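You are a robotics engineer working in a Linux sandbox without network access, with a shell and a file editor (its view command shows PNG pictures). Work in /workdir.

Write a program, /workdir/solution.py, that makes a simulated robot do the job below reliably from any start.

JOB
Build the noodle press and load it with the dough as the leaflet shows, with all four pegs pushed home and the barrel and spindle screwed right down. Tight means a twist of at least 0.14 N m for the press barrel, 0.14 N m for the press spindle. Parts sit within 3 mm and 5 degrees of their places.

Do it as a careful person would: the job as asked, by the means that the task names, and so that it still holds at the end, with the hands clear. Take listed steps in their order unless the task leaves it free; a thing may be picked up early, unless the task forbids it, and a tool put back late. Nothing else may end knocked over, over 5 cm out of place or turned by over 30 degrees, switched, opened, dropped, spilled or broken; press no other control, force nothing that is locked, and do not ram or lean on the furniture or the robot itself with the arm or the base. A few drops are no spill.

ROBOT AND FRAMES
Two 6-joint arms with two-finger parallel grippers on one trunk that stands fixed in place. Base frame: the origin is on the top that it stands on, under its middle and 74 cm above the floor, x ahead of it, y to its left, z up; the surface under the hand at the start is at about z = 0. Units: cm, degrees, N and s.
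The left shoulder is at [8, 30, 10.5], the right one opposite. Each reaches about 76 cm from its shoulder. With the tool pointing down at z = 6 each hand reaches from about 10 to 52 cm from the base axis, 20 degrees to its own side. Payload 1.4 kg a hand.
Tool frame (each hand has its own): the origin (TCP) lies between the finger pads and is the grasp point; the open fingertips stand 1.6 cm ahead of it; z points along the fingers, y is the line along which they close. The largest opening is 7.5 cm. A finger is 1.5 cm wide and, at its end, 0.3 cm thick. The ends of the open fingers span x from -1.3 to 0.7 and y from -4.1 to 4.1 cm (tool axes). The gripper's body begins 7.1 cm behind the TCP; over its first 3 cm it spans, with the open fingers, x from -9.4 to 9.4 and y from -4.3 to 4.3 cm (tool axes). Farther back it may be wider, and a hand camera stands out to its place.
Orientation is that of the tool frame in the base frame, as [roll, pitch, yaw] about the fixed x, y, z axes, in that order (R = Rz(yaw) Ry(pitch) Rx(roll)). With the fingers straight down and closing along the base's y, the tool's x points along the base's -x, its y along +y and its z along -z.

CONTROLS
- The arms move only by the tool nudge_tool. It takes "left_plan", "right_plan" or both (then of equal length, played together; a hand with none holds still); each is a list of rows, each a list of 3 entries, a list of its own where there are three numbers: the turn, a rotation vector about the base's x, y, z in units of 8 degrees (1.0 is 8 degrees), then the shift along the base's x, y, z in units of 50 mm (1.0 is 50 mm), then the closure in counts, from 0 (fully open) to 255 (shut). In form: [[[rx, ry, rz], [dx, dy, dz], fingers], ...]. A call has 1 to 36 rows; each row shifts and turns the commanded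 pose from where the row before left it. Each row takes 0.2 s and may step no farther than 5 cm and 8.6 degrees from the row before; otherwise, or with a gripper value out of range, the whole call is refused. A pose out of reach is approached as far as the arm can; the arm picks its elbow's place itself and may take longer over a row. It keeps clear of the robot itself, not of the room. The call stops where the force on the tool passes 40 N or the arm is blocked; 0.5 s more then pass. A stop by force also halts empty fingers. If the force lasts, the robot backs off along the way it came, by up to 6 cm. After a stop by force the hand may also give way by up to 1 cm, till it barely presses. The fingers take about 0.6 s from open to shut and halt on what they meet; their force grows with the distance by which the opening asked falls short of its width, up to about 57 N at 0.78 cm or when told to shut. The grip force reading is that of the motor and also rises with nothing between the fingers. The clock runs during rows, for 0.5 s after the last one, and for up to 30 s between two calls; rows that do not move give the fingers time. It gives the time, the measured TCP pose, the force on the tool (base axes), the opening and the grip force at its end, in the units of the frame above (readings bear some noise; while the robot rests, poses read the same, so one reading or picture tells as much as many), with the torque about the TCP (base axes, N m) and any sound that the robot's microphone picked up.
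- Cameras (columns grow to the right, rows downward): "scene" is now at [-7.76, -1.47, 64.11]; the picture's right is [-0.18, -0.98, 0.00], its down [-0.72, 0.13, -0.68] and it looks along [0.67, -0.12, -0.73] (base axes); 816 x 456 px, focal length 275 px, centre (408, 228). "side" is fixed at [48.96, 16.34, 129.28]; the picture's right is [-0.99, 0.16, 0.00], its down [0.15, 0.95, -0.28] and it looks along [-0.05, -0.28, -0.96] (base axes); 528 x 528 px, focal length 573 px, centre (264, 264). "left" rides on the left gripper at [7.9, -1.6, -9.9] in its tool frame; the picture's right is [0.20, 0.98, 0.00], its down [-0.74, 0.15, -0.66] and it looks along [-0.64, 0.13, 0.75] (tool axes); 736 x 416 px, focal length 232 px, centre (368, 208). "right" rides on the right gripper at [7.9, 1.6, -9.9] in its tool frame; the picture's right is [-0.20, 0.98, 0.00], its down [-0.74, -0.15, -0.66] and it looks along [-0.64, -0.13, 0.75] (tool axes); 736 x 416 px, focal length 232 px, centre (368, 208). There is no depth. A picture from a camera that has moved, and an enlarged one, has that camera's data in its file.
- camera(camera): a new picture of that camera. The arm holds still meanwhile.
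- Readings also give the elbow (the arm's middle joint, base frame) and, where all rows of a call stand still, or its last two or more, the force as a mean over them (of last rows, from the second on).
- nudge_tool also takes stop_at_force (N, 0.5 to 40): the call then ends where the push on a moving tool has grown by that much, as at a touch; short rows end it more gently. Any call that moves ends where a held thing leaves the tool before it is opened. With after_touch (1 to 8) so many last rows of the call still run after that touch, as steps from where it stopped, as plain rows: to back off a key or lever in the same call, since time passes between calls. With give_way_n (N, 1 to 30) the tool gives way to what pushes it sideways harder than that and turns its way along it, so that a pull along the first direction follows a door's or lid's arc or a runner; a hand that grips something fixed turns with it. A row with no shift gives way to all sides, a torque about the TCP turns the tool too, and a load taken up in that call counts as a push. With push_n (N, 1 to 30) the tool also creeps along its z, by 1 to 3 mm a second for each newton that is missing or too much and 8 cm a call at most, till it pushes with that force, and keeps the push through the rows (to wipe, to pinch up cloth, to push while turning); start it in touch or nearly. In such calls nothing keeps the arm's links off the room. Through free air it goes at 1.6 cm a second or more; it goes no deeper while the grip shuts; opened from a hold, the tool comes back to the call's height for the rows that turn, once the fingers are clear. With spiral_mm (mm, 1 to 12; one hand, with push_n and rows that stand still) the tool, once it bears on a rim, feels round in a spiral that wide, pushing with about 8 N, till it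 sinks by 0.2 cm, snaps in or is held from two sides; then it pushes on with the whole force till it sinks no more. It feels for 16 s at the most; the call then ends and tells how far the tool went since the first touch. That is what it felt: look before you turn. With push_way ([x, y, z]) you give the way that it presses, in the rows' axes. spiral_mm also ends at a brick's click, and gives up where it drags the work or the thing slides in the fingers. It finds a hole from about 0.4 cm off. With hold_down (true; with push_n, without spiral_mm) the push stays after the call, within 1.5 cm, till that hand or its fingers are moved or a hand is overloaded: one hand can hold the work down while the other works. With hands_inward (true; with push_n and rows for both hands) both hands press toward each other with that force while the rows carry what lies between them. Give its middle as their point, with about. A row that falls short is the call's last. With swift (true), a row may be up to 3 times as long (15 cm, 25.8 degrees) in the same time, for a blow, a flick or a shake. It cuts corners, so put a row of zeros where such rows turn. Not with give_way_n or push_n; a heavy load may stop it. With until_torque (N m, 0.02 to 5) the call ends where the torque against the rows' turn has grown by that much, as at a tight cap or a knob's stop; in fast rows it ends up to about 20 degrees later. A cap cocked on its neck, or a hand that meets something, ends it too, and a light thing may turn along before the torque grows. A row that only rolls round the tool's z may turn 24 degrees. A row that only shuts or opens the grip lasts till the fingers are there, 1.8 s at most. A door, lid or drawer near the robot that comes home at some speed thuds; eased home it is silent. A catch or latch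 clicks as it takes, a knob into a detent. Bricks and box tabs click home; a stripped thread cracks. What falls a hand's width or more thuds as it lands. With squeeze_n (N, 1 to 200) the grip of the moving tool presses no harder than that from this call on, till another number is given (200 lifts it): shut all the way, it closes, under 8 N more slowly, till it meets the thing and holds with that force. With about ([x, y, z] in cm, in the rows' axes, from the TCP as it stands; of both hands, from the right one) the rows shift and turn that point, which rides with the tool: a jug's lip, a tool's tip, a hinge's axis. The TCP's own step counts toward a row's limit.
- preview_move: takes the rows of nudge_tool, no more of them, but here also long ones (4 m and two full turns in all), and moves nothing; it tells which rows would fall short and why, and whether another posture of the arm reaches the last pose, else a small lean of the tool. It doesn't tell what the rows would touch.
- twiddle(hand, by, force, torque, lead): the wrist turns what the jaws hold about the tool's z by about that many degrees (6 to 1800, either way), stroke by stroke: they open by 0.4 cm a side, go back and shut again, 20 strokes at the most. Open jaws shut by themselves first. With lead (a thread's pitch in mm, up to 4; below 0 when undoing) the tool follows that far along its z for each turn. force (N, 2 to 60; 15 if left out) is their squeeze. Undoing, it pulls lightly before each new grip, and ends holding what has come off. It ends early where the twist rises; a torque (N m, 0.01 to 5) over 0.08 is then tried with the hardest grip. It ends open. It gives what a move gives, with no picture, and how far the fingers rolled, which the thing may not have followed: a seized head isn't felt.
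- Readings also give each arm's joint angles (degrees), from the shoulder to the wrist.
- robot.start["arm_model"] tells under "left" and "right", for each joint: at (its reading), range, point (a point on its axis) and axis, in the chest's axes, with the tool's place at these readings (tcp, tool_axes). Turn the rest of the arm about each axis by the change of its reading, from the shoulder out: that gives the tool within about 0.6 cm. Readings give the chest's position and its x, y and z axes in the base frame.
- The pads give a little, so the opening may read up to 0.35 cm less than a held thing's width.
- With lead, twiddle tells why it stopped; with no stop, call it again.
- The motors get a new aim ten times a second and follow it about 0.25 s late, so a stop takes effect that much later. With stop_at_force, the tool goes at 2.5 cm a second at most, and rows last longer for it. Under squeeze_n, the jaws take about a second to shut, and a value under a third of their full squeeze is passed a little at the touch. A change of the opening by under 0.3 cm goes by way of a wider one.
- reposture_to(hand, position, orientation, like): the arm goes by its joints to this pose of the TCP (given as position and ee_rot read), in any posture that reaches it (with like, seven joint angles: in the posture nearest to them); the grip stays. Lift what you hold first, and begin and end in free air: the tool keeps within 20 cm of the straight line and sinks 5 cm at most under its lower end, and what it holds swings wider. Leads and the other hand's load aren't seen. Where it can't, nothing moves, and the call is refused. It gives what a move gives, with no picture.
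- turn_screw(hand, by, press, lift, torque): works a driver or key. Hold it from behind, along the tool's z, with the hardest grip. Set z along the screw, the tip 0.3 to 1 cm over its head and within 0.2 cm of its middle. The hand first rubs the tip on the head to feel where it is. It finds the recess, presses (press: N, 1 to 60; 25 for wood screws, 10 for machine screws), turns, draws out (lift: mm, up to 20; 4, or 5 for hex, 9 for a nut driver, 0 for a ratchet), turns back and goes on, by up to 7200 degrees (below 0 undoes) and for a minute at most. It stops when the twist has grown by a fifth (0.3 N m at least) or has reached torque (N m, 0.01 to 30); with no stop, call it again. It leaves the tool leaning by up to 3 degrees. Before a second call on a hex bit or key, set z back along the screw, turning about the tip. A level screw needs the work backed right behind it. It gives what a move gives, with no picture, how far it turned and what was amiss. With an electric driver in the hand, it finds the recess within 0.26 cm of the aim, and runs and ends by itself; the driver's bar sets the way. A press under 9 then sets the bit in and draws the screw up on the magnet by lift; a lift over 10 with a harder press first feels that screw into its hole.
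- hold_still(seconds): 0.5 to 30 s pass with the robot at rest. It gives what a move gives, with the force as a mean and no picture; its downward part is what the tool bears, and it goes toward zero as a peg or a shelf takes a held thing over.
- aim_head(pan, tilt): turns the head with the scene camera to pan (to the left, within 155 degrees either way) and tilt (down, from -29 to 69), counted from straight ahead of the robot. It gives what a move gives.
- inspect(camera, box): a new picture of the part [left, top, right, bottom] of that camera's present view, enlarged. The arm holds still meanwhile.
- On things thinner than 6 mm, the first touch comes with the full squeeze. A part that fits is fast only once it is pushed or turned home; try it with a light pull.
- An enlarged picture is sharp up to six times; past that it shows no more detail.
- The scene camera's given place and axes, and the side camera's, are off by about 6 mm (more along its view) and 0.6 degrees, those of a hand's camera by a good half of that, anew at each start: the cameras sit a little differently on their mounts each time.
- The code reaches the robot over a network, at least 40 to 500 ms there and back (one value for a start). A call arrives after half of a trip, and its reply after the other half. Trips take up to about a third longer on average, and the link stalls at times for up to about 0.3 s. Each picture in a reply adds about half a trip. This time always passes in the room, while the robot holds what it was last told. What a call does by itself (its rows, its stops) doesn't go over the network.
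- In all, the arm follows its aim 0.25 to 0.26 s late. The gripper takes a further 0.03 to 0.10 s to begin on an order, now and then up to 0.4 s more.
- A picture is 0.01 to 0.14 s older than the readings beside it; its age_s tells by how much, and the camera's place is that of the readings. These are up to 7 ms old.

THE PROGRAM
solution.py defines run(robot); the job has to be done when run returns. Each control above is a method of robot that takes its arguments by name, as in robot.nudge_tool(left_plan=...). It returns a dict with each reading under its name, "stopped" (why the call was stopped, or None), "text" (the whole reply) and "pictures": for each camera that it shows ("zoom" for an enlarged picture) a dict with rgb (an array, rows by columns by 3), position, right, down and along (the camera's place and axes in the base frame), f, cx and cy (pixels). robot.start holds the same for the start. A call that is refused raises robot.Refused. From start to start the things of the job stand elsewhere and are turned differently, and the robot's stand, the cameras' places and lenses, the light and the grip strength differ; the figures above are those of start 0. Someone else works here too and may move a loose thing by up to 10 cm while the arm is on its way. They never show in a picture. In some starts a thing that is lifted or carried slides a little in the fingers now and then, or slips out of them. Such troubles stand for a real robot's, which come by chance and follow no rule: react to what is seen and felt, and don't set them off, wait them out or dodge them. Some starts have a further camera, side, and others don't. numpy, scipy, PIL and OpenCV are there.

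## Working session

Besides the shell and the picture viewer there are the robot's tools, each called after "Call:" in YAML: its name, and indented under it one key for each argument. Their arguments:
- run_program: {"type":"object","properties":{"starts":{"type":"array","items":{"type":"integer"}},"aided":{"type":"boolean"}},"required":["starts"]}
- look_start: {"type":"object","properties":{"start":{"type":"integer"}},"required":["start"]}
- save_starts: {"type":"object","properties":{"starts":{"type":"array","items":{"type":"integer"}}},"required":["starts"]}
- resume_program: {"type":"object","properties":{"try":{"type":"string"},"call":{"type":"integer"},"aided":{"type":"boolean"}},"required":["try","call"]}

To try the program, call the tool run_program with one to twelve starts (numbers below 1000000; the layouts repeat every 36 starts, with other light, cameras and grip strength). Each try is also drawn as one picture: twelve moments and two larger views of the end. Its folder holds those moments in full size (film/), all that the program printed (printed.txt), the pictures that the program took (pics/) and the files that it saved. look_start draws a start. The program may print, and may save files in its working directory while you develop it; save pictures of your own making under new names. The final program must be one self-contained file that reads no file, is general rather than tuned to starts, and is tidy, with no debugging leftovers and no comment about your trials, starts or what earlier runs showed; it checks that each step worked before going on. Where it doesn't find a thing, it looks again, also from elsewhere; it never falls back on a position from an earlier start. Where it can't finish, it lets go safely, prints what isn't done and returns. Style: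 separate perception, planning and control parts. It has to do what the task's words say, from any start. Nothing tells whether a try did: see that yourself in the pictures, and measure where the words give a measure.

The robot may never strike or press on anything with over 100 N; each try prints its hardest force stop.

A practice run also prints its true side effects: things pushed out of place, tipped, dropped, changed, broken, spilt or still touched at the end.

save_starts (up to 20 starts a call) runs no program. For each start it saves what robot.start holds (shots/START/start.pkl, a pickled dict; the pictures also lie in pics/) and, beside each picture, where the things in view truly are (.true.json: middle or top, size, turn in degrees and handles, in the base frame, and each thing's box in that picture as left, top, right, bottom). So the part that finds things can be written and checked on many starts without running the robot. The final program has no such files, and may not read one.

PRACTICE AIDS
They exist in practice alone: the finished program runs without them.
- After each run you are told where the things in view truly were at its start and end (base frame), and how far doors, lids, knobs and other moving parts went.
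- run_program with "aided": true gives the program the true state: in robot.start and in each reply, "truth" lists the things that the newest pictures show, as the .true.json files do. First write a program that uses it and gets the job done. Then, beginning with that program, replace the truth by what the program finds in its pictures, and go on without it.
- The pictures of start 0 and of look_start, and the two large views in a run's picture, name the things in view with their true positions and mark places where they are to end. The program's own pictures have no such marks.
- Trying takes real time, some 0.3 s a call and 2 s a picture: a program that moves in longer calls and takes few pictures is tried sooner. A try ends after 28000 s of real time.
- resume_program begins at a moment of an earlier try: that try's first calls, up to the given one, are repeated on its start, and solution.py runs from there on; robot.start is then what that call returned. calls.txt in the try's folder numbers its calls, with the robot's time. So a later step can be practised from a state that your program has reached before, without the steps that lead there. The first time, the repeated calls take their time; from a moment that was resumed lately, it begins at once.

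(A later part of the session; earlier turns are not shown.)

```bash
cd /workdir; cat src/25_parts.py; python dev/k.py 053_start55 215 224
```

```text
# ======================================================================
# Models: the parts of the press, where they go, and what else is on the table
# ======================================================================

# With a blind grip the hand camera can't see the part go into its seat.
Grip = namedtuple('Grip', 'pose width cost blind', defaults=[False])


def hand_at(point, heading, tilt, pad=(0.1, 0.9)):
    """The tool, leaning toward heading by tilt and closing level, with this spot (x, z) of its pads at point."""
    return shift(point) @ rot_z(heading) @ rot_y(180 - tilt) @ shift(-pad[0], 0, -pad[1])


def lowest_tip(T):
    return apply(T, [(x, 0, z) for x, z, _ in (FINGER_FRONT[0], FINGER_BACK[0])])[:, 2].min()


def tips_at(x, floor, heading, tilt):
    """Like hand_at, above the point (x, 0), with the fingertips reaching down to floor."""
    T = hand_at((x, 0, 0), heading, tilt)
    return shift(0, 0, floor - lowest_tip(T)) @ T


def hand_over(point, floor, heading, tilt, pad):
    """Like hand_at, but no deeper than a floor lets the fingertips come."""
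    T = hand_at(point, heading, tilt, pad)
    return shift(0, 0, max(floor + 0.22 - lowest_tip(T), 0)) @ T


LEANS = (-28, -18, 0, 20, 36, 46)      # how far the tool can lean when its fingertips are at the table

# A spot at which a part that has fallen over can be taken, and the axis along which the fingers shut there;
# a round spot has none.
Handle = namedtuple('Handle', 'point axis width')


class Kind:
    """A sort of thing. period is its symmetry about z in degrees, 0 if it is round.

    It is gripped with the force squeeze, under which a soft thing gets narrower by up to give.
    The spare grips only serve to move it from an awkward place; falls are the turns in which it may come to lie."""

    def __init__(self, name, shape, colour, period, grips=(), spare=(), falls=(), handles=(),
                 weight=0.0, squeeze=200.0, give=0.0):
        self.name, self.shape, self.colour, self.period = name, shape, colour, period
        self.weight, self.squeeze, self.give = weight, squeeze, give
        self.grips, self.spare, self.handles = list(grips), list(spare), handles
        self.turns = rot_z(np.arange(0, 360, period or 15))
        self.rests = [ORIGIN] + [self.laid(turn) for turn in falls]
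        corners = shape.vertices()
        self.skin = shape.skin(max(0.9, np.ptp(corners, axis=0).max() / 14))
        self.core = shape.core(30)
        self.bulk = length(np.ptp(corners, axis=0))
        foot = np.ptp(corners[corners[:, 2] < 0.1, :2], axis=0).min() / 2
        self.steady = 0.85 * np.arctan2(foot, self.core[:, 2].mean()) / RAD      # from this tilt it rights itself

    def laid(self, turn):
        """The thing turned so, with its lowest point on a surface and its middle over the origin."""
        middle = apply(turn, self.shape.middle())
        return shift(-middle[0], -middle[1], -apply(turn, self.shape.vertices())[:, 2].min()) @ turn

    def rescue_grips(self, T):
        """Grips from above on the thing as it lies at T."""
        corners, skin, grips = apply(T, self.shape.vertices()), apply(T, self.skin)[None], []
        floor = corners[:, 2].min()
        for handle in self.handles:
            across = unit(np.cross(T[:3, 2], UP) + 1e-6 * T[:3, 1]) if handle.axis is None else T[:3, :3] @ handle.axis
            point, slope = apply(T, handle.point), abs(across[2])
            deep, shallow = [(0.5, (-0.2, 0.2))], [(0.9, (0.1, 0.9))]
            pads = deep * int(point[2] - floor > 1.3 and slope < 0.55) + shallow * int(slope * handle.width < 0.7)
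            width = min(handle.width, np.ptp(corners[:, :2] @ unit(across[:2])))
            hand = pads and hand_shape(width + 0.5 + 5 * slope * (self.bulk > 12))
            for (cost, pad), side, lean in itertools.product(pads, (-90, 90), LEANS):
                tool = hand_over(point, floor, azimuth(across) + side, lean, pad)
                if Obstacles([(hand, tool)]).gap(skin)[0] > 0:
                    grips.append(Grip(inverse(T) @ tool, width, cost))
        return grips

    def falls_to(self, T):
        """The tilt at which the thing comes to rest when it is let go at T, and how far it tips on the way."""
        rests = self.rests[:1] if tilt_of(T) < self.steady else self.rests[1:] or [rot_y(180)]
        cosine, tilt = max((np.max((rest @ self.turns)[:, 2, :3] @ T[2, :3]), tilt_of(rest)) for rest in rests)
        return tilt, np.arccos(min(cosine, 1)) / RAD

    def hanging(self, grip):
        """Cost and pose of the ways to let the thing go from a grip just over a surface, the best first."""
        poses = [(0.0, ORIGIN)] + [(abs(swing) / 40, self.laid(rot_y(180 - lean) @ rot_x(swing) @ inverse(grip.pose)))
                                   for lean in LEANS + (-58, -48, -38, 10, 54, 62) for swing in (0, -38, 38)]
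        options = []
        for cost, T in poses:
            spare = spare_height(T @ grip.pose, grip.width + 1.8)
            drop = 0.2 - spare if spare < 0 else 0
            if drop < 1.4:
                cost += np.dot(self.falls_to(T), (1 / 8, 1 / 15)) + 2 * drop
                options.append((cost, shift(drop * UP) @ T if drop else T))
        return sorted(options, key=lambda option: option[0])

    def righting_grips(self, T):
        """The rescue grips in which the thing can be laid down more nearly upright than it is at T."""
        return [grip for grip in self.rescue_grips(T)
                if any(self.falls_to(rest)[0] < self.falls_to(T)[0] - 30 for _, rest in self.hanging(grip)[:1])]


X, Y, Z = np.eye(3)
POST_X = 8.0
BASE_TOP, TENON = 2.7, 2.0
BED_Z, BEAM_Z, POST_TOP = 8.8, 21.4, 26.0
BED_TOP, BEAM_TOP = BED_Z + 1.7, BEAM_Z + 2.0
COLLAR_TOP = BED_Z + 2.57
DIE_Z = COLLAR_TOP - 0.54
DOUGH_Z = DIE_Z + 1.5
PLUNGER_Z = DOUGH_Z + 2.8
BARREL_TOP = BED_TOP + 6.2


def board(half_width, height, slot):
    shape = Shape(0.5).loft([(0, 11.5, half_width), (height, 11.5, half_width)])
    for side in (-1, 1):
        shape.loop(rectangle(0.86, slot, height, side * POST_X), 1.6)
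    shape.spacing = 0.3
    return shape


def make_base():
    shape = board(5.5, BASE_TOP, 1.56).lathe([(3.5, BASE_TOP, 0.2), (3.5, 3.2, 0.25)])
    grips = [Grip(tips_at(0, BASE_TOP + 0.05, heading, tilt), 7.0, (tilt / 25) ** 2)
             for heading in range(0, 360, 15) for tilt in (0, 10, 20, 30, 40)]
    return Kind('base', shape, 'red wood', 180, grips, weight=6.7)


def make_post():
    shape = Shape(0.4).loft([(0, 0.5, 1.2), (0.4, 0.8, 1.5), (TENON, 0.8, 1.5), (TENON, 0.8, 2.79), (8.1, 0.8, 2.79),
                             (8.1, 0.8, 1.8), (20.2, 0.8, 1.8), (20.7, 0.8, 1.5), (20.7, 0.8, 1.2), (24.8, 0.8, 1.2),
                             (25.3, 0.5, 0.9)])
    for x, z in itertools.product((-0.8, 0.8), (9.86, 22.68)):
        shape.loop([(x, -0.54, z), (x, 0.54, z), (x, 0.54, z + 1.1), (x, -0.54, z + 1.1)], 1.6)
    grips = [Grip(hand_at((0, y, z), 90, tilt, (0, 0.2)), 1.6, abs(tilt - 62) / 30)
             for y, z, tilt in ((-1.8, 7.0, 60), (-1.8, 6.3, 60), (-1.7, 6.8, 65), (-1.5, 6.6, 70))]
    spare = [Grip(hand_at((0, 0, z), 90, tilt, (0, -0.3)), 1.6, 1.0)
             for z, tilt in ((16, 50), (12.5, 62), (12.5, 75), (12.5, 90), (16, 90))]
    spare += [Grip(hand_at((0, 0, 12.5), 0, tilt, (0.2, 1.1)), 3.6, 1.5 + abs(tilt - 75) / 60)
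              for tilt in (55, 70, 90, 110)]
    handles = [Handle((0, 0, z), Y, 3.6) for z in (11, 16)] + [Handle((0, 0, z), X, 1.6) for z in (6.5, 11, 16)]
    return Kind('post', shape, 'pale wood', 180, grips, spare, [rot_y(90), rot_x(95)], handles, weight=1.0)


def make_bowl():
    shape = Shape(0.35).lathe([(2.95, 0, 1), (4.73, 2.24, 0.15), (5.0, 4.4, 1.6)])
    wall = shift(4.8, 0, 3.6) @ rot_y(7) @ shift(0, 0, -3.6)
    grips = [Grip(wall @ tips_at(0, 2.8, heading, tilt), 0.45, abs(tilt) / 40)
             for heading in (-90, 90) for tilt in (0, 15, 30, 42)]
    return Kind('bowl', shape, 'steel', 0, grips, weight=0.8, squeeze=30)


def make_bed():
    shape = board(2.8, 1.7, 1.88).lathe([(1.95, 1.7, 0.8), (1.95, 2.57, 1.5)])
    shape.ring(1.6, 2.57, 1.5)
    grips = [Grip(tips_at(0, 1.78, heading, tilt), 3.9, abs(heading - 90) / 90)
             for heading in range(0, 180, 15) for tilt in (0, 20, 35, 41, 47)]
    return Kind('bed', shape, 'red wood', 180, grips, weight=2.2)


def make_beam():
    shape = board(2.1, 2.0, 1.27)
    shape.ring(1.4, 2.0, 1.5)
    shape.ring(0.75, 2.0, 1.5)
    grips = [Grip(tips_at(x, 0.35, 0, tilt), 4.2, abs(x) / 3, True)
             for x in (0, -2.5) for tilt in (-15, 0, 20, 35, 41, 46)]
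    grips += [Grip(tips_at(0, 0.7, 0, 50), 4.2, 0.5, True)]
    return Kind('beam', shape, 'red wood', 180, grips, [], [rot_x(90)], [Handle((0, 0, 1), Z, 2.0)], weight=1.9)


def make_peg():
    shape = Shape(0.2).loft([(0.03, 0.77, 0.77), (1.77, 0.77, 0.77)], shift(-1.6, 0, 0), 0.25)
    shape.loft([(-0.83, 0.46, 0.47), (1.7, 0.46, 0.47), (2.4, 0.26, 0.26)], shift(0, 0, 0.46) @ rot_y(90), 0.25)
    grips = [Grip(tips_at(-1.7, 0.3, 0, tilt), 1.55, 0) for tilt in (-15, 0, 20, 35, 43, 47)]
    grips += [Grip(tips_at(-1.6, 0.3, 180, tilt), 1.55, 0.3) for tilt in (-15, 0, 20, 35)]
    grips += [Grip(tips_at(-1.6, 1.02, heading, tilt), 1.55, 0.6) for heading in (-90, 90) for tilt in (32, 40, 47)]
    spare = [Grip(tips_at(-1.6, 0.3, heading, -28), 1.55, 0.2) for heading in (0, 180)]
    spare += [Grip(tips_at(-1.6, 1.02, heading, tilt), 1.55, 0.6) for heading in (-90, 90) for tilt in (-20, 0, 16)]
    spare += [Grip(tips_at(x, 0.2, heading, tilt), 0.93, 0.7)
              for x in (0.4, 1.3) for heading in (0, 180) for tilt in (-20, 0, 20)]
    falls = [rot_y(nose) @ rot_x(roll) for roll, nose in ((90, 4), (-90, 4), (180, 0), (180, 18), (0, -90))]
    handles = [Handle((0, 0, 0.55), X, 4.77), Handle((0.6, 0, 0.46), Y, 0.93), Handle((-1.6, 0, 0.9), Y, 1.55),
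               Handle((-1.6, 0, 0.9), Z, 1.75)]
    return Kind('peg', shape, 'dark wood', 360, grips, spare, falls, handles, weight=0.1)


# The open hand round a peg's head and its post, above the shaft; the hand shuts to push the peg home.
PINCHES = [Grip(tips_at(-1.4, 1.25, heading, tilt), 5.7, abs(tilt - 75) / 40)
           for heading in (-90, 90) for tilt in (45, 55, 65, 75, 86)]


def make_die():
    shape = Shape(0.2).lathe([(1.38, 0, 0.4), (1.57, 0.2, 0.4), (1.57, 0.54, 0), (1.95, 0.54, 1), (1.95, 1.35, 0.4),
                              (1.8, 1.5, 0.6)])
    grips = [Grip(tips_at(0, 0.75, 0, tilt), 3.9, abs(tilt - 15) / 40) for tilt in (0, 15, 30, 42)]
    return Kind('die', shape, 'brass', 0, grips, [], [rot_y(180)], [Handle((0, 0, 0.9), None, 3.9)], weight=1.0, squeeze=30)


def make_barrel():
    shape = Shape(0.25).lathe([(2.4, 0, 1), (2.4, 6.2, 1)])
    shape.ring(2.15, 6.2, 1.5)
    grips = [Grip(tips_at(0, 3.4, 0, tilt), 4.8, abs(tilt - 35) / 40) for tilt in (0, 20, 35, 45, 55)]
    return Kind('barrel', shape, 'brass', 0, grips, [], [rot_y(90)],
                [Handle((0, 0, 3.6), None, 4.8), Handle((0, 0, 3.1), Z, 6.2)], weight=2.4, squeeze=30)


def make_dough():
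    shape = Shape(0.2).lathe([(1.42, 0, 0.3), (1.75, 0.3, 0.6), (1.8, 1.4, 0), (1.75, 2.5, 1), (1.42, 2.8, 1)])
    grips = [Grip(tips_at(0, 1.3, 0, tilt), 3.6, abs(tilt - 25) / 40) for tilt in (0, 20, 32, 45)]
    return Kind('dough', shape, 'white', 0, grips, [], [rot_y(90)],
                [Handle((0, 0, 1.6), None, 3.6), Handle((0, 0, 1.4), Z, 2.8)], weight=0.3, squeeze=1, give=0.65)


def make_plunger():
    shape = Shape(0.2).lathe([(1.72, 0, 0.3), (1.9, 0.18, 0.6), (1.9, 1.4, 1), (1.0, 1.4, 0.4), (1.0, 4.6, 0.4),
                              (0.8, 4.8, 0.4)])
    grips = [Grip(tips_at(0, 2.6, 0, tilt), 2.0, abs(tilt - 25) / 40) for tilt in (0, 20, 32, 45, 55)]
    return Kind('plunger', shape, 'pale wood', 0, grips, [], [rot_y(105)],
                [Handle((0, 0, 3.3), None, 2.0), Handle((0, 0, 0.9), None, 3.8)], weight=0.2, squeeze=25)


SPINDLE_BAR = Shape(0.12).lathe([(0.4, 1.45, 0.4), (0.4, 3.0, 1)], shift(0, 0, 6.6) @ rot_y(90))
SPINDLE_BAR = SPINDLE_BAR.joined(SPINDLE_BAR, rot_z(180))


def make_spindle():
    shape = Shape(0.25).lathe([(0.65, 0, 1), (0.65, 5.5, 0), (1.5, 5.5, 1), (1.5, 7.5, 0.5), (1.3, 7.7, 0.6)])
    shape = shape.joined(SPINDLE_BAR, ORIGIN)
    grips = [Grip(tips_at(0, 5.6, heading, tilt), 3.0, abs(heading) / 40)
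             for heading in (-20, 0, 20) for tilt in (0, 20, 38, 46, 54)]
    grips += [Grip(hand_at((0, 0, 6.6), 90, tilt, (-0.1, 0.6)), 6.0, 2) for tilt in (40, 48, 56, 64, 72)]
    handles = [Handle((0, 0, 6.6), X, 6.0)] + [Handle((0, 0, z), None, 1.3) for z in (2.5, 4.0)]
    falls = [rot_x(tilt) @ rot_z(roll) for tilt, roll in ((81, -25), (81, 0), (81, 25), (90, -22), (90, 22))]
    return Kind('spindle', shape, 'brass', 180, grips, [], falls, handles, weight=2.0)


TRAY_FLOOR, TRAY_RIM = 0.5, 1.3
RACK = shift([(-4.5, 11, 0.6), (4.5, 11, 0.6)])      # where the posts stand in the frame tray's block
SOCKET = np.array([7.5, 11, TRAY_FLOOR])             # where the spindle may stand in the other tray's block


def make_tray(name):
    """A tray with its block; the leaflet stands behind the one for the fittings."""
    shape = Shape(1.0)
    for side in (-1, 1):
        shape.block((12.3 * side, -16.7, 0), (12.72 * side, 16.7, TRAY_RIM - 0.1))
        shape.block((-12.7, 16.3 * side, 0), (12.7, 16.72 * side, TRAY_RIM - 0.1))
        for x, y, z in ((12.88, 16.87, TRAY_RIM), (12.75, 16.78, 0.05)):
            shape.line((x * side, -15, z), (x * side, 15, z), 1.5)
            shape.line((-11, y * side, z), (11, y * side, z), 1.5)
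    shape.spacing = 0.6
    if name == 'frame tray':
        shape.loft([(TRAY_FLOOR, 8, 3), (2.6, 8, 3)], shift(0, 11, 0), 0.5)
    else:
        shape.loft([(TRAY_FLOOR, 2.2, 2.2), (3.1, 2.2, 2.2)], shift(*SOCKET[:2], 0), 0.5)
    kind = Kind(name, shape, 'tray wood', 360)
    kind.core = np.array([(x, y, TRAY_FLOOR) for x in np.linspace(-11, 11, 6) for y in np.linspace(-15, 15, 7)])
    return kind


BASE, POST, BOWL, BED, BEAM, PEG = make_base(), make_post(), make_bowl(), make_bed(), make_beam(), make_peg()
DIE, BARREL, DOUGH, PLUNGER, SPINDLE = make_die(), make_barrel(), make_dough(), make_plunger(), make_spindle()
FRAME_TRAY, FITTINGS_TRAY = make_tray('frame tray'), make_tray('fittings tray')
KIT = {BASE: 1, BED: 1, BEAM: 1, POST: 2, BOWL: 1, BARREL: 1, DIE: 1, SPINDLE: 1, DOUGH: 1, PLUNGER: 1, PEG: 4}


TURNING_GRIPS = {BARREL: [Grip(tips_at(0, 3.6, 0, tilt), 4.8, tilt / 100) for tilt in (10, 20, 30, 40, 50)],
                 SPINDLE: [Grip(hand_at((0, 0, 6.6), 0, tilt, (-0.35, 0.25)), 6.0, tilt / 100)
                           for tilt in (42, 48, 55, 62)]}
PITCH = 0.25


class Seat:
    """A part's place in the base's frame.

    The part comes from the direction entry, meets the press when it is travel cm away,
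    and stays in the hand till it is drop cm away; it may stop short of that by slack."""

    def __init__(self, name, kind, pose, entry, travel, drop, slack):
        self.name, self.kind, self.pose = name, kind, pose
        self.entry, self.travel, self.drop, self.slack = entry, travel, drop, slack

    def offset(self, distance):
        """The shift from the seat of a part that is so far away; a peg comes down onto the board that it slides on."""
        rise = 0.05 + 0.55 * max(distance - self.travel - 0.3, 0) if self.kind is PEG else 0
        return distance * self.entry + rise * UP

    def distance(self, T):
        return (T[:3, 3] - self.pose[:3, 3]) @ self.entry

    def holds(self, T):
        """Whether a part at T sits as it should when it is let go."""
        aside = length(T[:3, 3] - self.pose[:3, 3] - self.distance(T) * self.entry)
        if self.kind is PEG:
            return self.distance(T) < 2.95 and aside < 0.55 and distance_between(T, self.pose)[1] < 14
        if self.kind in TURNING_GRIPS:
            return self.distance(T) < self.drop + 0.4 and aside < 0.6 and tilt_of(T) < 6
        return self.distance(T) < 0.25 and aside < 0.45 and tilt_of(T) < 4.5


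def seat_from_above(name, kind, x, z, meets, drop=0.0, slack=0.35):
    return Seat(name, kind, shift(x, 0, z), UP, meets - z, drop, slack)


def peg_seat(name, side, z, drop):
    pose = shift(side * POST_X, 0, z) @ rot_z(90 + 90 * side)
    return Seat(name, PEG, pose, np.array([side, 0.0, 0.0]), 3.2, drop, 2.45 - drop)


LEAFLET_ORDER = [
    seat_from_above('first post', POST, -POST_X, BASE_TOP - TENON, BASE_TOP),
    seat_from_above('second post', POST, POST_X, BASE_TOP - TENON, BASE_TOP),
    seat_from_above('bowl', BOWL, 0, BASE_TOP, BASE_TOP + 0.5),
    seat_from_above('bed', BED, 0, BED_Z, POST_TOP),
    peg_seat('first lower peg', -1, BED_TOP, 1.8),
    peg_seat('second lower peg', 1, BED_TOP, 1.8),
    seat_from_above('die', DIE, 0, DIE_Z, COLLAR_TOP, slack=0.46),
    seat_from_above('barrel', BARREL, 0, BED_TOP, DOUGH_Z, 0.55),
    seat_from_above('dough', DOUGH, 0, DOUGH_Z, BARREL_TOP, BARREL_TOP - DOUGH_Z - 0.95),
    seat_from_above('plunger', PLUNGER, 0, PLUNGER_Z, BARREL_TOP),
    seat_from_above('beam', BEAM, 0, BEAM_Z, POST_TOP),
    peg_seat('first upper peg', -1, BEAM_TOP, 1.6),
    peg_seat('second upper peg', 1, BEAM_TOP, 1.6),
    seat_from_above('spindle', SPINDLE, 0, PLUNGER_Z + 5.2, BEAM_TOP, 0.9)]
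```

View /workdir/pics/a.jpg

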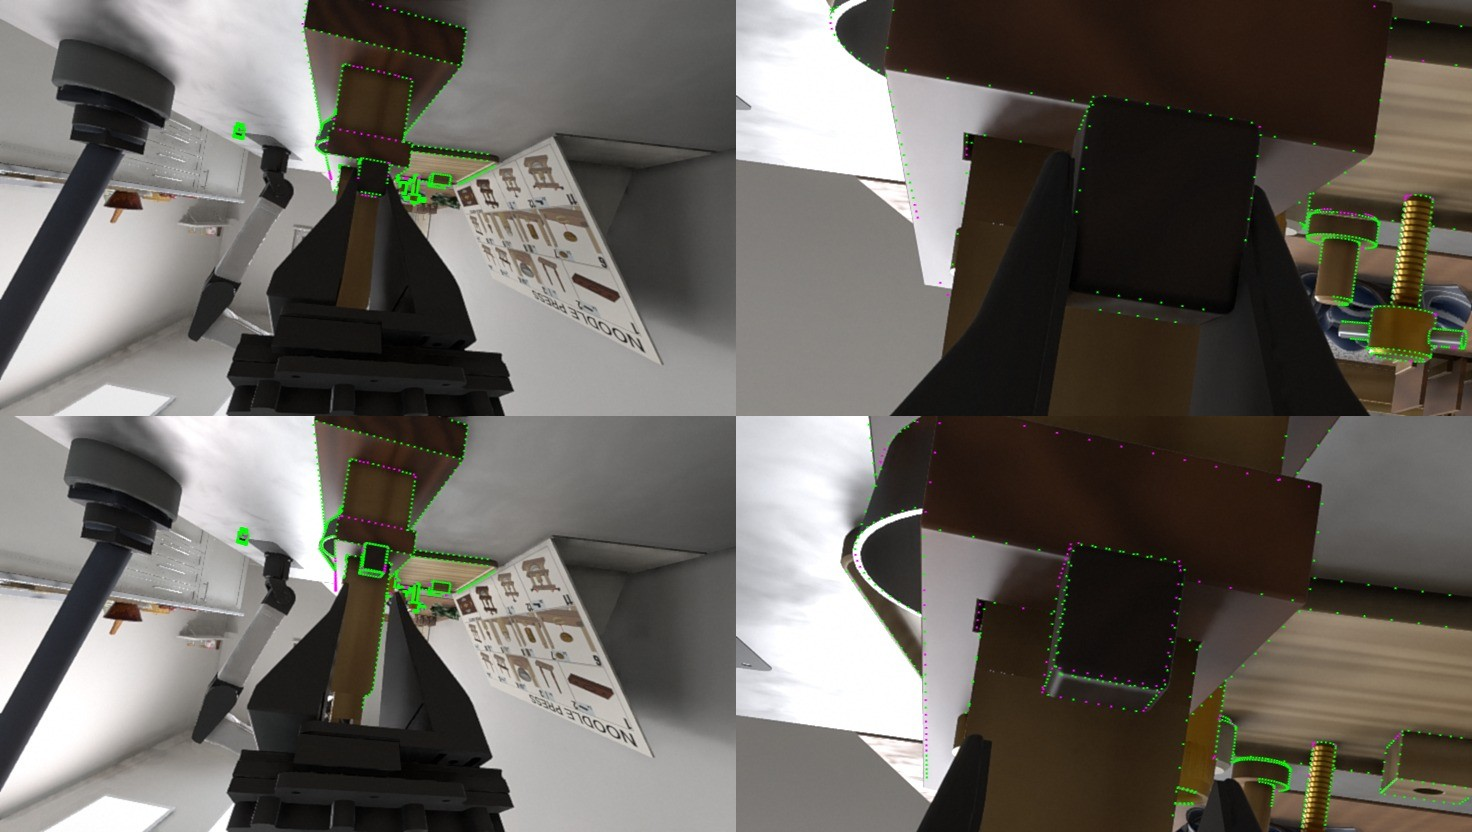

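```bash
cd /workdir; cat src/40_eyes.py
```

```text
# ======================================================================
# Perception: looking with the robot's cameras
# ======================================================================

def camera_pose(picture):
    T = shift(picture['position'])
    T[:3, :3] = Rotation.from_matrix(np.c_[picture['right'], picture['down'], picture['along']]).as_matrix()
    return T


def stitch(wide, tiles, zoom):
    """One large picture from a wide one and enlarged parts of it."""
    size = tuple(np.round(np.array(wide['rgb'].shape[1::-1]) * zoom).astype(int))
    rgb = cv2.resize(wide['rgb'], size, interpolation=cv2.INTER_CUBIC)
    cx, cy, f = wide['cx'] * zoom, wide['cy'] * zoom, wide['f'] * zoom
    for tile in tiles:
        k = tile['f'] / f
        M = np.array([[k, 0, tile['cx'] - 0.5 - k * (cx - 0.5)], [0, k, tile['cy'] - 0.5 - k * (cy - 0.5)]])
        cv2.warpAffine(tile['rgb'], M, size, rgb, cv2.INTER_LINEAR | cv2.WARP_INVERSE_MAP, cv2.BORDER_TRANSPARENT)
    return {'rgb': rgb, 'f': f, 'cx': cx, 'cy': cy}


class Eyes:
    """Keeps the world and the arms' models up to date with what the cameras show."""
    SEEN, HELD = 0.45, 0.3      # how well a view has to bear out a thing on the table, and one in the hand
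    NEAR = 30.0      # a hand's camera finds things up to so far away

    def __init__(self, robot, world, arms):
        self.robot, self.world, self.arms = robot, world, arms
        self.scene = None      # the scene camera; the head stays where it is, so its pose is learnt once
        self.lenses = {camera: View(picture, None) for camera, picture in robot.start['pictures'].items()}

    def picture(self, camera):
        return self.robot.camera(camera=camera)['pictures'][camera]

    def enlarged(self, camera, view, low, high):
        """An enlarged picture that takes in these corners (pixels) of a camera's view."""
        size = view.size * np.clip(np.max((high - low) / view.size), 0.17, 1.0)
        corner = np.clip((low + high - size) / 2, 0, view.size - size)
        box = [int(round(value)) for value in np.r_[corner, corner + size]]
        return self.robot.inspect(camera=camera, box=box)['pictures']['zoom']

    def arm_covers(self, without=None):
        covers = [(arm_shape(arm.model, arm.q), ORIGIN, 0.4) for arm in self.arms if arm is not without]
        return covers + [(ARM_FEET, ORIGIN, 0.3)]

    def survey(self, area=TABLE):
        """A sharp view of an area of the table by the scene camera."""
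        wide = self.picture('scene')
        self.scene = self.scene or Estimate(camera_pose(wide))
        view = self.lenses['scene'] = View(wide, self.scene)
        pixels = view.project(np.r_[grid(*area, 2.0), [(52, np.clip(y, *area[:, 1]), 26) for y in (0, 60)]])
        low, high = np.clip([pixels.min(0), pixels.max(0)], 0, view.size)
        zoom = 8 / 3
        tile = view.size / zoom
        xs, ys = (np.linspace(a, max(a, b - t), int(np.ceil((b - a) / t))) for a, b, t in zip(low, high, tile))
        tiles = [self.enlarged('scene', view, np.array(corner), corner + tile) for corner in itertools.product(xs, ys)]
        return View(stitch(wide, tiles, zoom), self.scene, self.arm_covers())

    def sights(self, view, estimates):
        """A sight for each thing whose middle is in view; estimates maps things to their poses."""
        pairs = [(thing.shape, estimate) for thing, estimate in estimates.items()]
        sights = {}
        for thing, estimate in estimates.items():
            points = apply(estimate.T, thing.shape.vertices())
            if np.any(view.inside(view.project(points), -150) & (view.local(points)[:, 2] > 3)):
                sights[thing] = Sight(view, thing.shape, estimate, [pair for pair in pairs if pair[1] is not estimate])
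        return sights

    def map_table(self):
        """Finds trays and parts afresh, and settles the scene camera's pose by all of them together."""
        self.scene, self.world.things = None, []
        view = self.survey()
        finder = Finder(view, self.world)
        finder.find_trays()
        finder.find(KIT)
        for thing in self.world.things:
            thing.cov = resting_spread(self.world, thing, 2, 8)
        self.scene.cov = spread(0.3, 0.3)
        fit(list(self.sights(view, {thing: thing for thing in self.world.things}).values()))
        for estimate in self.world.things + [self.scene]:
            estimate.cov = None
        self.world.rack_posts()
        return self.blind_spots(finder)

    def review_table(self):
        """Looks the table over anew; gives the spots on it that the scene camera doesn't show."""
        finder = Finder(self.survey(), self.world)
        finder.review()
        finder.find(self.world.missing())
        self.world.rack_posts()
        return self.blind_spots(finder)

    def blind_spots(self, finder):
        spots = grid(*TABLE, 2.5) + UP
        spots = spots[self.world.over_table(spots, 1.5) & (Obstacles(self.world.bodies()).gap(spots[:, None]) > 0.5)]
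        return spots, ~finder.shows(spots)

    def search_near(self, arm):
        """Looks for the missing parts with a hand's camera."""
        views = self.hand_views(arm)
        self.place_camera(arm, views)
        eye = views[0].eye[:2]
        area = np.clip([eye - self.NEAR, eye + self.NEAR], *TABLE)
        Finder(views[0], self.world).find(self.world.missing(), area)

    def near_sight(self, arm, q, spots):
        """Which spots a hand's camera would show from close by, with the arm in a posture."""
        camera = Estimate(arm.model.tool(q) @ arm.model.mount)
        covers = [(shape, T, 0.0) for shape, T in self.world.bodies()] + [(hand_shape(OPEN), arm.model.tool(q), 0.5)]
        view = self.lenses[arm.side].seen_from(camera, covers)
        view.riders = []
        shown = (view.inside(view.project(spots), 30) & (view.local(spots)[:, 2] > 3)
                 & (np.linalg.norm(spots[:, :2] - view.eye[:2], axis=1) < self.NEAR - 3))
        shown[shown] = ~view.covered(spots[shown])
        return shown

    def calibrate_fingers(self, arm):
        """Learns how the hand camera sits from its picture of the open fingers."""
        mount = Estimate(arm.model.mount, spread(0.3, 0.3))
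        sight = Sight(View(self.picture(arm.side), mount), finger_outline(), Estimate(ORIGIN))
        align([sight], mount)
        quality, = fit([sight], (0.3, 0.15, 0.1), {mount: arm.model.mount})
        if quality > self.SEEN:
            arm.model.mount = mount.T
        return quality > self.SEEN

    def hand_views(self, arm, focus=None):
        """The hand camera's view, and an enlarged one of the points of focus."""
        camera, back = arm.model.camera(arm.q), inverse(arm.model.mount)
        riders = [(hand_shape(arm.opening), back, 0.12)]
        views = [View(self.picture(arm.side), camera, self.arm_covers(arm), riders)]
        self.lenses[arm.side] = views[0]
        if focus is not None:
            pixels = views[0].project(focus)
            picture = self.enlarged(arm.side, views[0], pixels.min(0) - 25, pixels.max(0) + 25)
            views.append(View(picture, camera, views[0].covers, riders))
        return views

    def measure_held(self, arm, views):
        """Corrects where the held part sits in the hand; gives how well the views show it."""
        held, to_tool = arm.held, inverse(arm.tool)
        covers = [(thing.shape, to_tool @ thing.T, 0.1) for thing in self.world.things]
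        sights = [Sight(view.seen_from(Estimate(arm.model.mount), covers), held.shape, held) for view in views]
        firm = (0.8, 0.4, 0.8)      # a part seen end-on hardly shows its lean, so that is trusted till it has slipped
        doubts = [spread(firm, (0.15, 0.06, 0.15)), spread(firm, (0.8, 0.1, 0.8)), spread((3, 12, 5), (0.7, 0.15, 0.7))]
        if held.kind.give:      # its squashed outline says little about its distance
            axis = np.r_[0, 0, 0, held.T[:3, 2]]
            doubts = [spread(0.5, 0.02) + np.outer(axis, axis) * slide ** 2 for slide in (0.15, 0.5)] + doubts[2:]
        held.T = arm.taken
        good = 0.5 if held.kind.give else 0.62
        quality = locate(sights, held, doubts, (0.35, 0.18, 0.09), good)
        if quality < good + 0.12:
            quality = self.find_slid(arm, sights, quality)
        if quality < self.HELD:
            held.T = arm.taken
        if np.any(np.greater(distance_between(arm.taken, held.T), (0.45, 2))):
            arm.taken = held.T
        if np.any(np.greater(distance_between(inverse(arm.grip.pose), held.T), (0.8, 7))):
            arm.grip = arm.grip._replace(pose=inverse(held.T))
        for view in views:
            view.riders.append((held.shape, inverse(arm.model.mount) @ held.T, 0.1))
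        return quality

    @staticmethod
    def find_slid(arm, sights, quality):
        """Tries the poses to which the held part may have slid and swung, and keeps one that fits clearly better."""
        held, down = arm.held, -arm.tool[2, :3] * (1, 0, 1)
        results = [(quality, held.T)]
        for slide, swing in itertools.product((0.5, 1.0, 1.5, 2.0), (-7, 0, 7)):
            held.T, held.cov = shift(slide * down) @ rot_y(swing) @ arm.taken, spread((0.8, 2, 0.8), (0.3, 0.06, 0.3))
            results.append((fit(sights, (0.35, 0.18, 0.09))[-1] - 0.07, held.T))
        quality, held.T = max(results, key=lambda result: result[0])
        held.cov = None
        return quality

    def place_camera(self, arm, views, loose=()):
        """Fits the hand camera to the known things, and teaches the arm's model; loose things don't count."""
        camera = views[0].camera
        start, doubt = camera.T, camera.cov
        for press in filter(self.world.is_press, self.world.things):
            press.T = level(shift(-press.T[2, 3] * UP) @ press.T)
        best = None
        for wide in (False, True):
            estimates = {thing: Estimate(thing.T, resting_spread(self.world, thing, 0.2, 0.7))
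                         for thing in self.world.things}
            for thing in loose:
                if thing and (wide or not self.world.is_press(thing)):
                    estimates[thing].cov = resting_spread(self.world, thing, 1.0, 8)
            by_view = [self.sights(view, estimates) for view in views]
            camera.T, camera.cov = start, 4 * doubt
            if wide:
                align(list(by_view[0].values()), camera)
            camera.cov = doubt
            sights = [sight for sights in by_view for sight in sights.values()]
            fit(sights, (0.5, 0.25, 0.1), {camera: start})
            weight = sum(sight.weights.sum() for sight in sights)
            quality = sum(sight.weights @ sight.support for sight in sights) / (weight + 10)
            if best is None or quality > best[0]:
                best = quality, camera.T, camera.cov, estimates, by_view
            if quality > 0.62:
                break
        quality, camera.T, camera.cov, estimates, by_view = best
        if quality > 0.35:
            arm.model.learn(arm.q, camera)
        else:
            camera.T = start
        camera.cov = None
        return quality, estimates

    def measure(self, thing, views, doubts):
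        """Corrects a thing's pose if the views show it; gives how well they do."""
        estimate = Estimate(thing.T)
        others = [(other.shape, other) for other in self.world.things if other is not thing]
        sights = [Sight(view, thing.shape, estimate, others) for view in views]
        quality = locate(sights, estimate, doubts, (0.4, 0.2, 0.09), 0.66)
        if thing.kind is SPINDLE:
            quality = find_bar(sights, estimate, 0.55)
        if quality > self.SEEN:
            thing.T = estimate.T
            self.world.set_on_floor(thing, views[0].eye - thing.centre)
        return quality

    def identify(self, thing, views, least):
        """Tries all the ways in which a part may lie about here; gives how well the best of them fits."""
        finder, best = Finder(views[0], self.world, SHADED_COLOURS), (least, thing.T)
        area = thing.centre[:2] + np.multiply([[-1], [1]], max(2.5, thing.kind.bulk / 6))
        self.world.things.remove(thing)
        for rest in thing.kind.rests:
            odds = 0.05 if rest is ORIGIN and not thing.upright() else -0.08
            for T in finder.guesses(thing.kind, rest, area)[:max(2, int(thing.kind.bulk / 4))]:
                trial = Thing(thing.kind, T)
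                if finder.rate(trial, self.world.things) > self.SEEN and not finder.clashes(trial):
                    quality = self.measure(trial, views, [resting_spread(self.world, trial, 0.4, 8)] * 2) + odds
                    best = max(best, (quality, trial.T), key=lambda pair: pair[0])
        self.world.things.append(thing)
        quality, thing.T = best
        return quality

    def look(self, arm, thing=None, focus=None):
        """Looks with a hand's camera; tells whether it shows the held part, and the thing if one is given."""
        views = self.hand_views(arm, focus)
        if arm.held and self.measure_held(arm, views) < self.HELD:
            return False
        edge_on = thing and thing.kind is POST and thing.upright()
        quality, estimates = self.place_camera(arm, views, [] if edge_on else [thing])
        if not thing:
            return bool(arm.held) or quality > self.SEEN
        before, thing.T = thing.T, estimates[thing].T
        if edge_on:
            for tray in self.world.all(FRAME_TRAY):
                thing.T = racked(thing.T, estimates[tray].T)
            doubts = [edge_on_spread(thing.T, move) for move in (0.25, 0.8)]
        else:
            near = (0.2, 0.8) if self.world.is_press(thing) else (0.4, 3)
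            doubts = [resting_spread(self.world, thing, *size) for size in (near, (0.8, min(15, 80 / thing.kind.bulk)))]
        quality = self.measure(thing, views, doubts)
        if not thing.upright() or (thing.kind.bulk < 12 and quality < 0.68):
            quality = self.identify(thing, views, quality)
        if quality <= self.SEEN:
            thing.T = before
        return quality > self.SEEN

    def head_view(self, focus):
        """An enlarged view of some points by the scene camera, whose pose may be corrected by what it shows."""
        wide = self.lenses['scene']
        pixels = wide.project(focus)
        picture = self.enlarged('scene', wide, pixels.min(0) - 15, pixels.max(0) + 15)
        return View(picture, Estimate(self.scene.T, spread(0.2, 0.3)), self.arm_covers())

    def look_from_head(self, arm, focus):
        """Measures the held part against the press with the scene camera; tells whether it shows both."""
        if self.measure_held(arm, self.hand_views(arm)) < self.HELD:
            return False
        press, view = self.world.one(BASE), self.head_view(focus)
        head, hand = view.camera, arm.model.camera(arm.q)
        load = Shape().joined(arm.held.shape, inverse(arm.model.mount) @ arm.held.T)
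        sights = [Sight(view, press.shape, press, [(load, hand)]), Sight(view, load, hand, [(press.shape, press)])]
        expected = {head: head.T, hand: hand.T}
        align(sights[:1], head, 400)
        align(sights[1:], hand, 400)
        seen = min(fit(sights, (0.4, 0.2, 0.1), expected)) > self.SEEN
        if seen:
            arm.model.learn(arm.q, hand)
        return seen

    def look_at_seat(self, arm, seat, place, doubts):
        """Measures a part that is expected at a place in the base's frame; gives its pose there, or None."""
        press, taken = self.world.one(BASE), self.world.seated.get(seat)
        corners = apply(press.T @ place, seat.kind.shape.vertices())
        views = self.hand_views(arm, corners if seat.kind.bulk < 12 else None)
        self.world.set_seat(seat, place)
        self.place_camera(arm, views, [press])
        self.measure(press, views, [spread((0.15, 0.15, 0.8), (0.2, 0.2, 0.06)), spread((0.2, 0.2, 2), (0.5, 0.5, 0.1))])
        self.world.set_seat(seat, None)
        part = Thing(seat.kind, press.T @ place)
        quality = self.measure(part, views, doubts)
        found = inverse(press.T) @ part.T
        if taken is None or not seat.holds(found):
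            quality *= Finder(views[0], self.world).looks_like(part, Sight(views[0], None, None, [(press.shape, press)]))
        self.world.set_seat(seat, taken)
        return found if quality > self.SEEN and seat.distance(found) > -0.45 else None

    def dough_in_barrel(self):
        """Whether the scene camera shows the dough's white top down in the barrel."""
        press = self.world.one(BASE)
        view = self.head_view(apply(press.T, press.shape.vertices()))
        sights = [Sight(view, press.shape, press)]
        align(sights, view.camera, 400)
        fit(sights)
        eye = apply(inverse(press.T), view.eye)
        top = grid((-1.2, -1.2), (1.2, 1.2), 0.2) + PLUNGER_Z * UP
        mouth = top + (eye - top) * (BARREL_TOP - PLUNGER_Z) / (eye[2] - PLUNGER_Z)
        top = top[(np.hypot(*top[:, :2].T) < 1.3) & (np.hypot(*mouth[:, :2].T) < 1.7)]
        return Colours(view, SHADED_COLOURS).match('white', apply(press.T, top)[None]).mean() > 0.5
```

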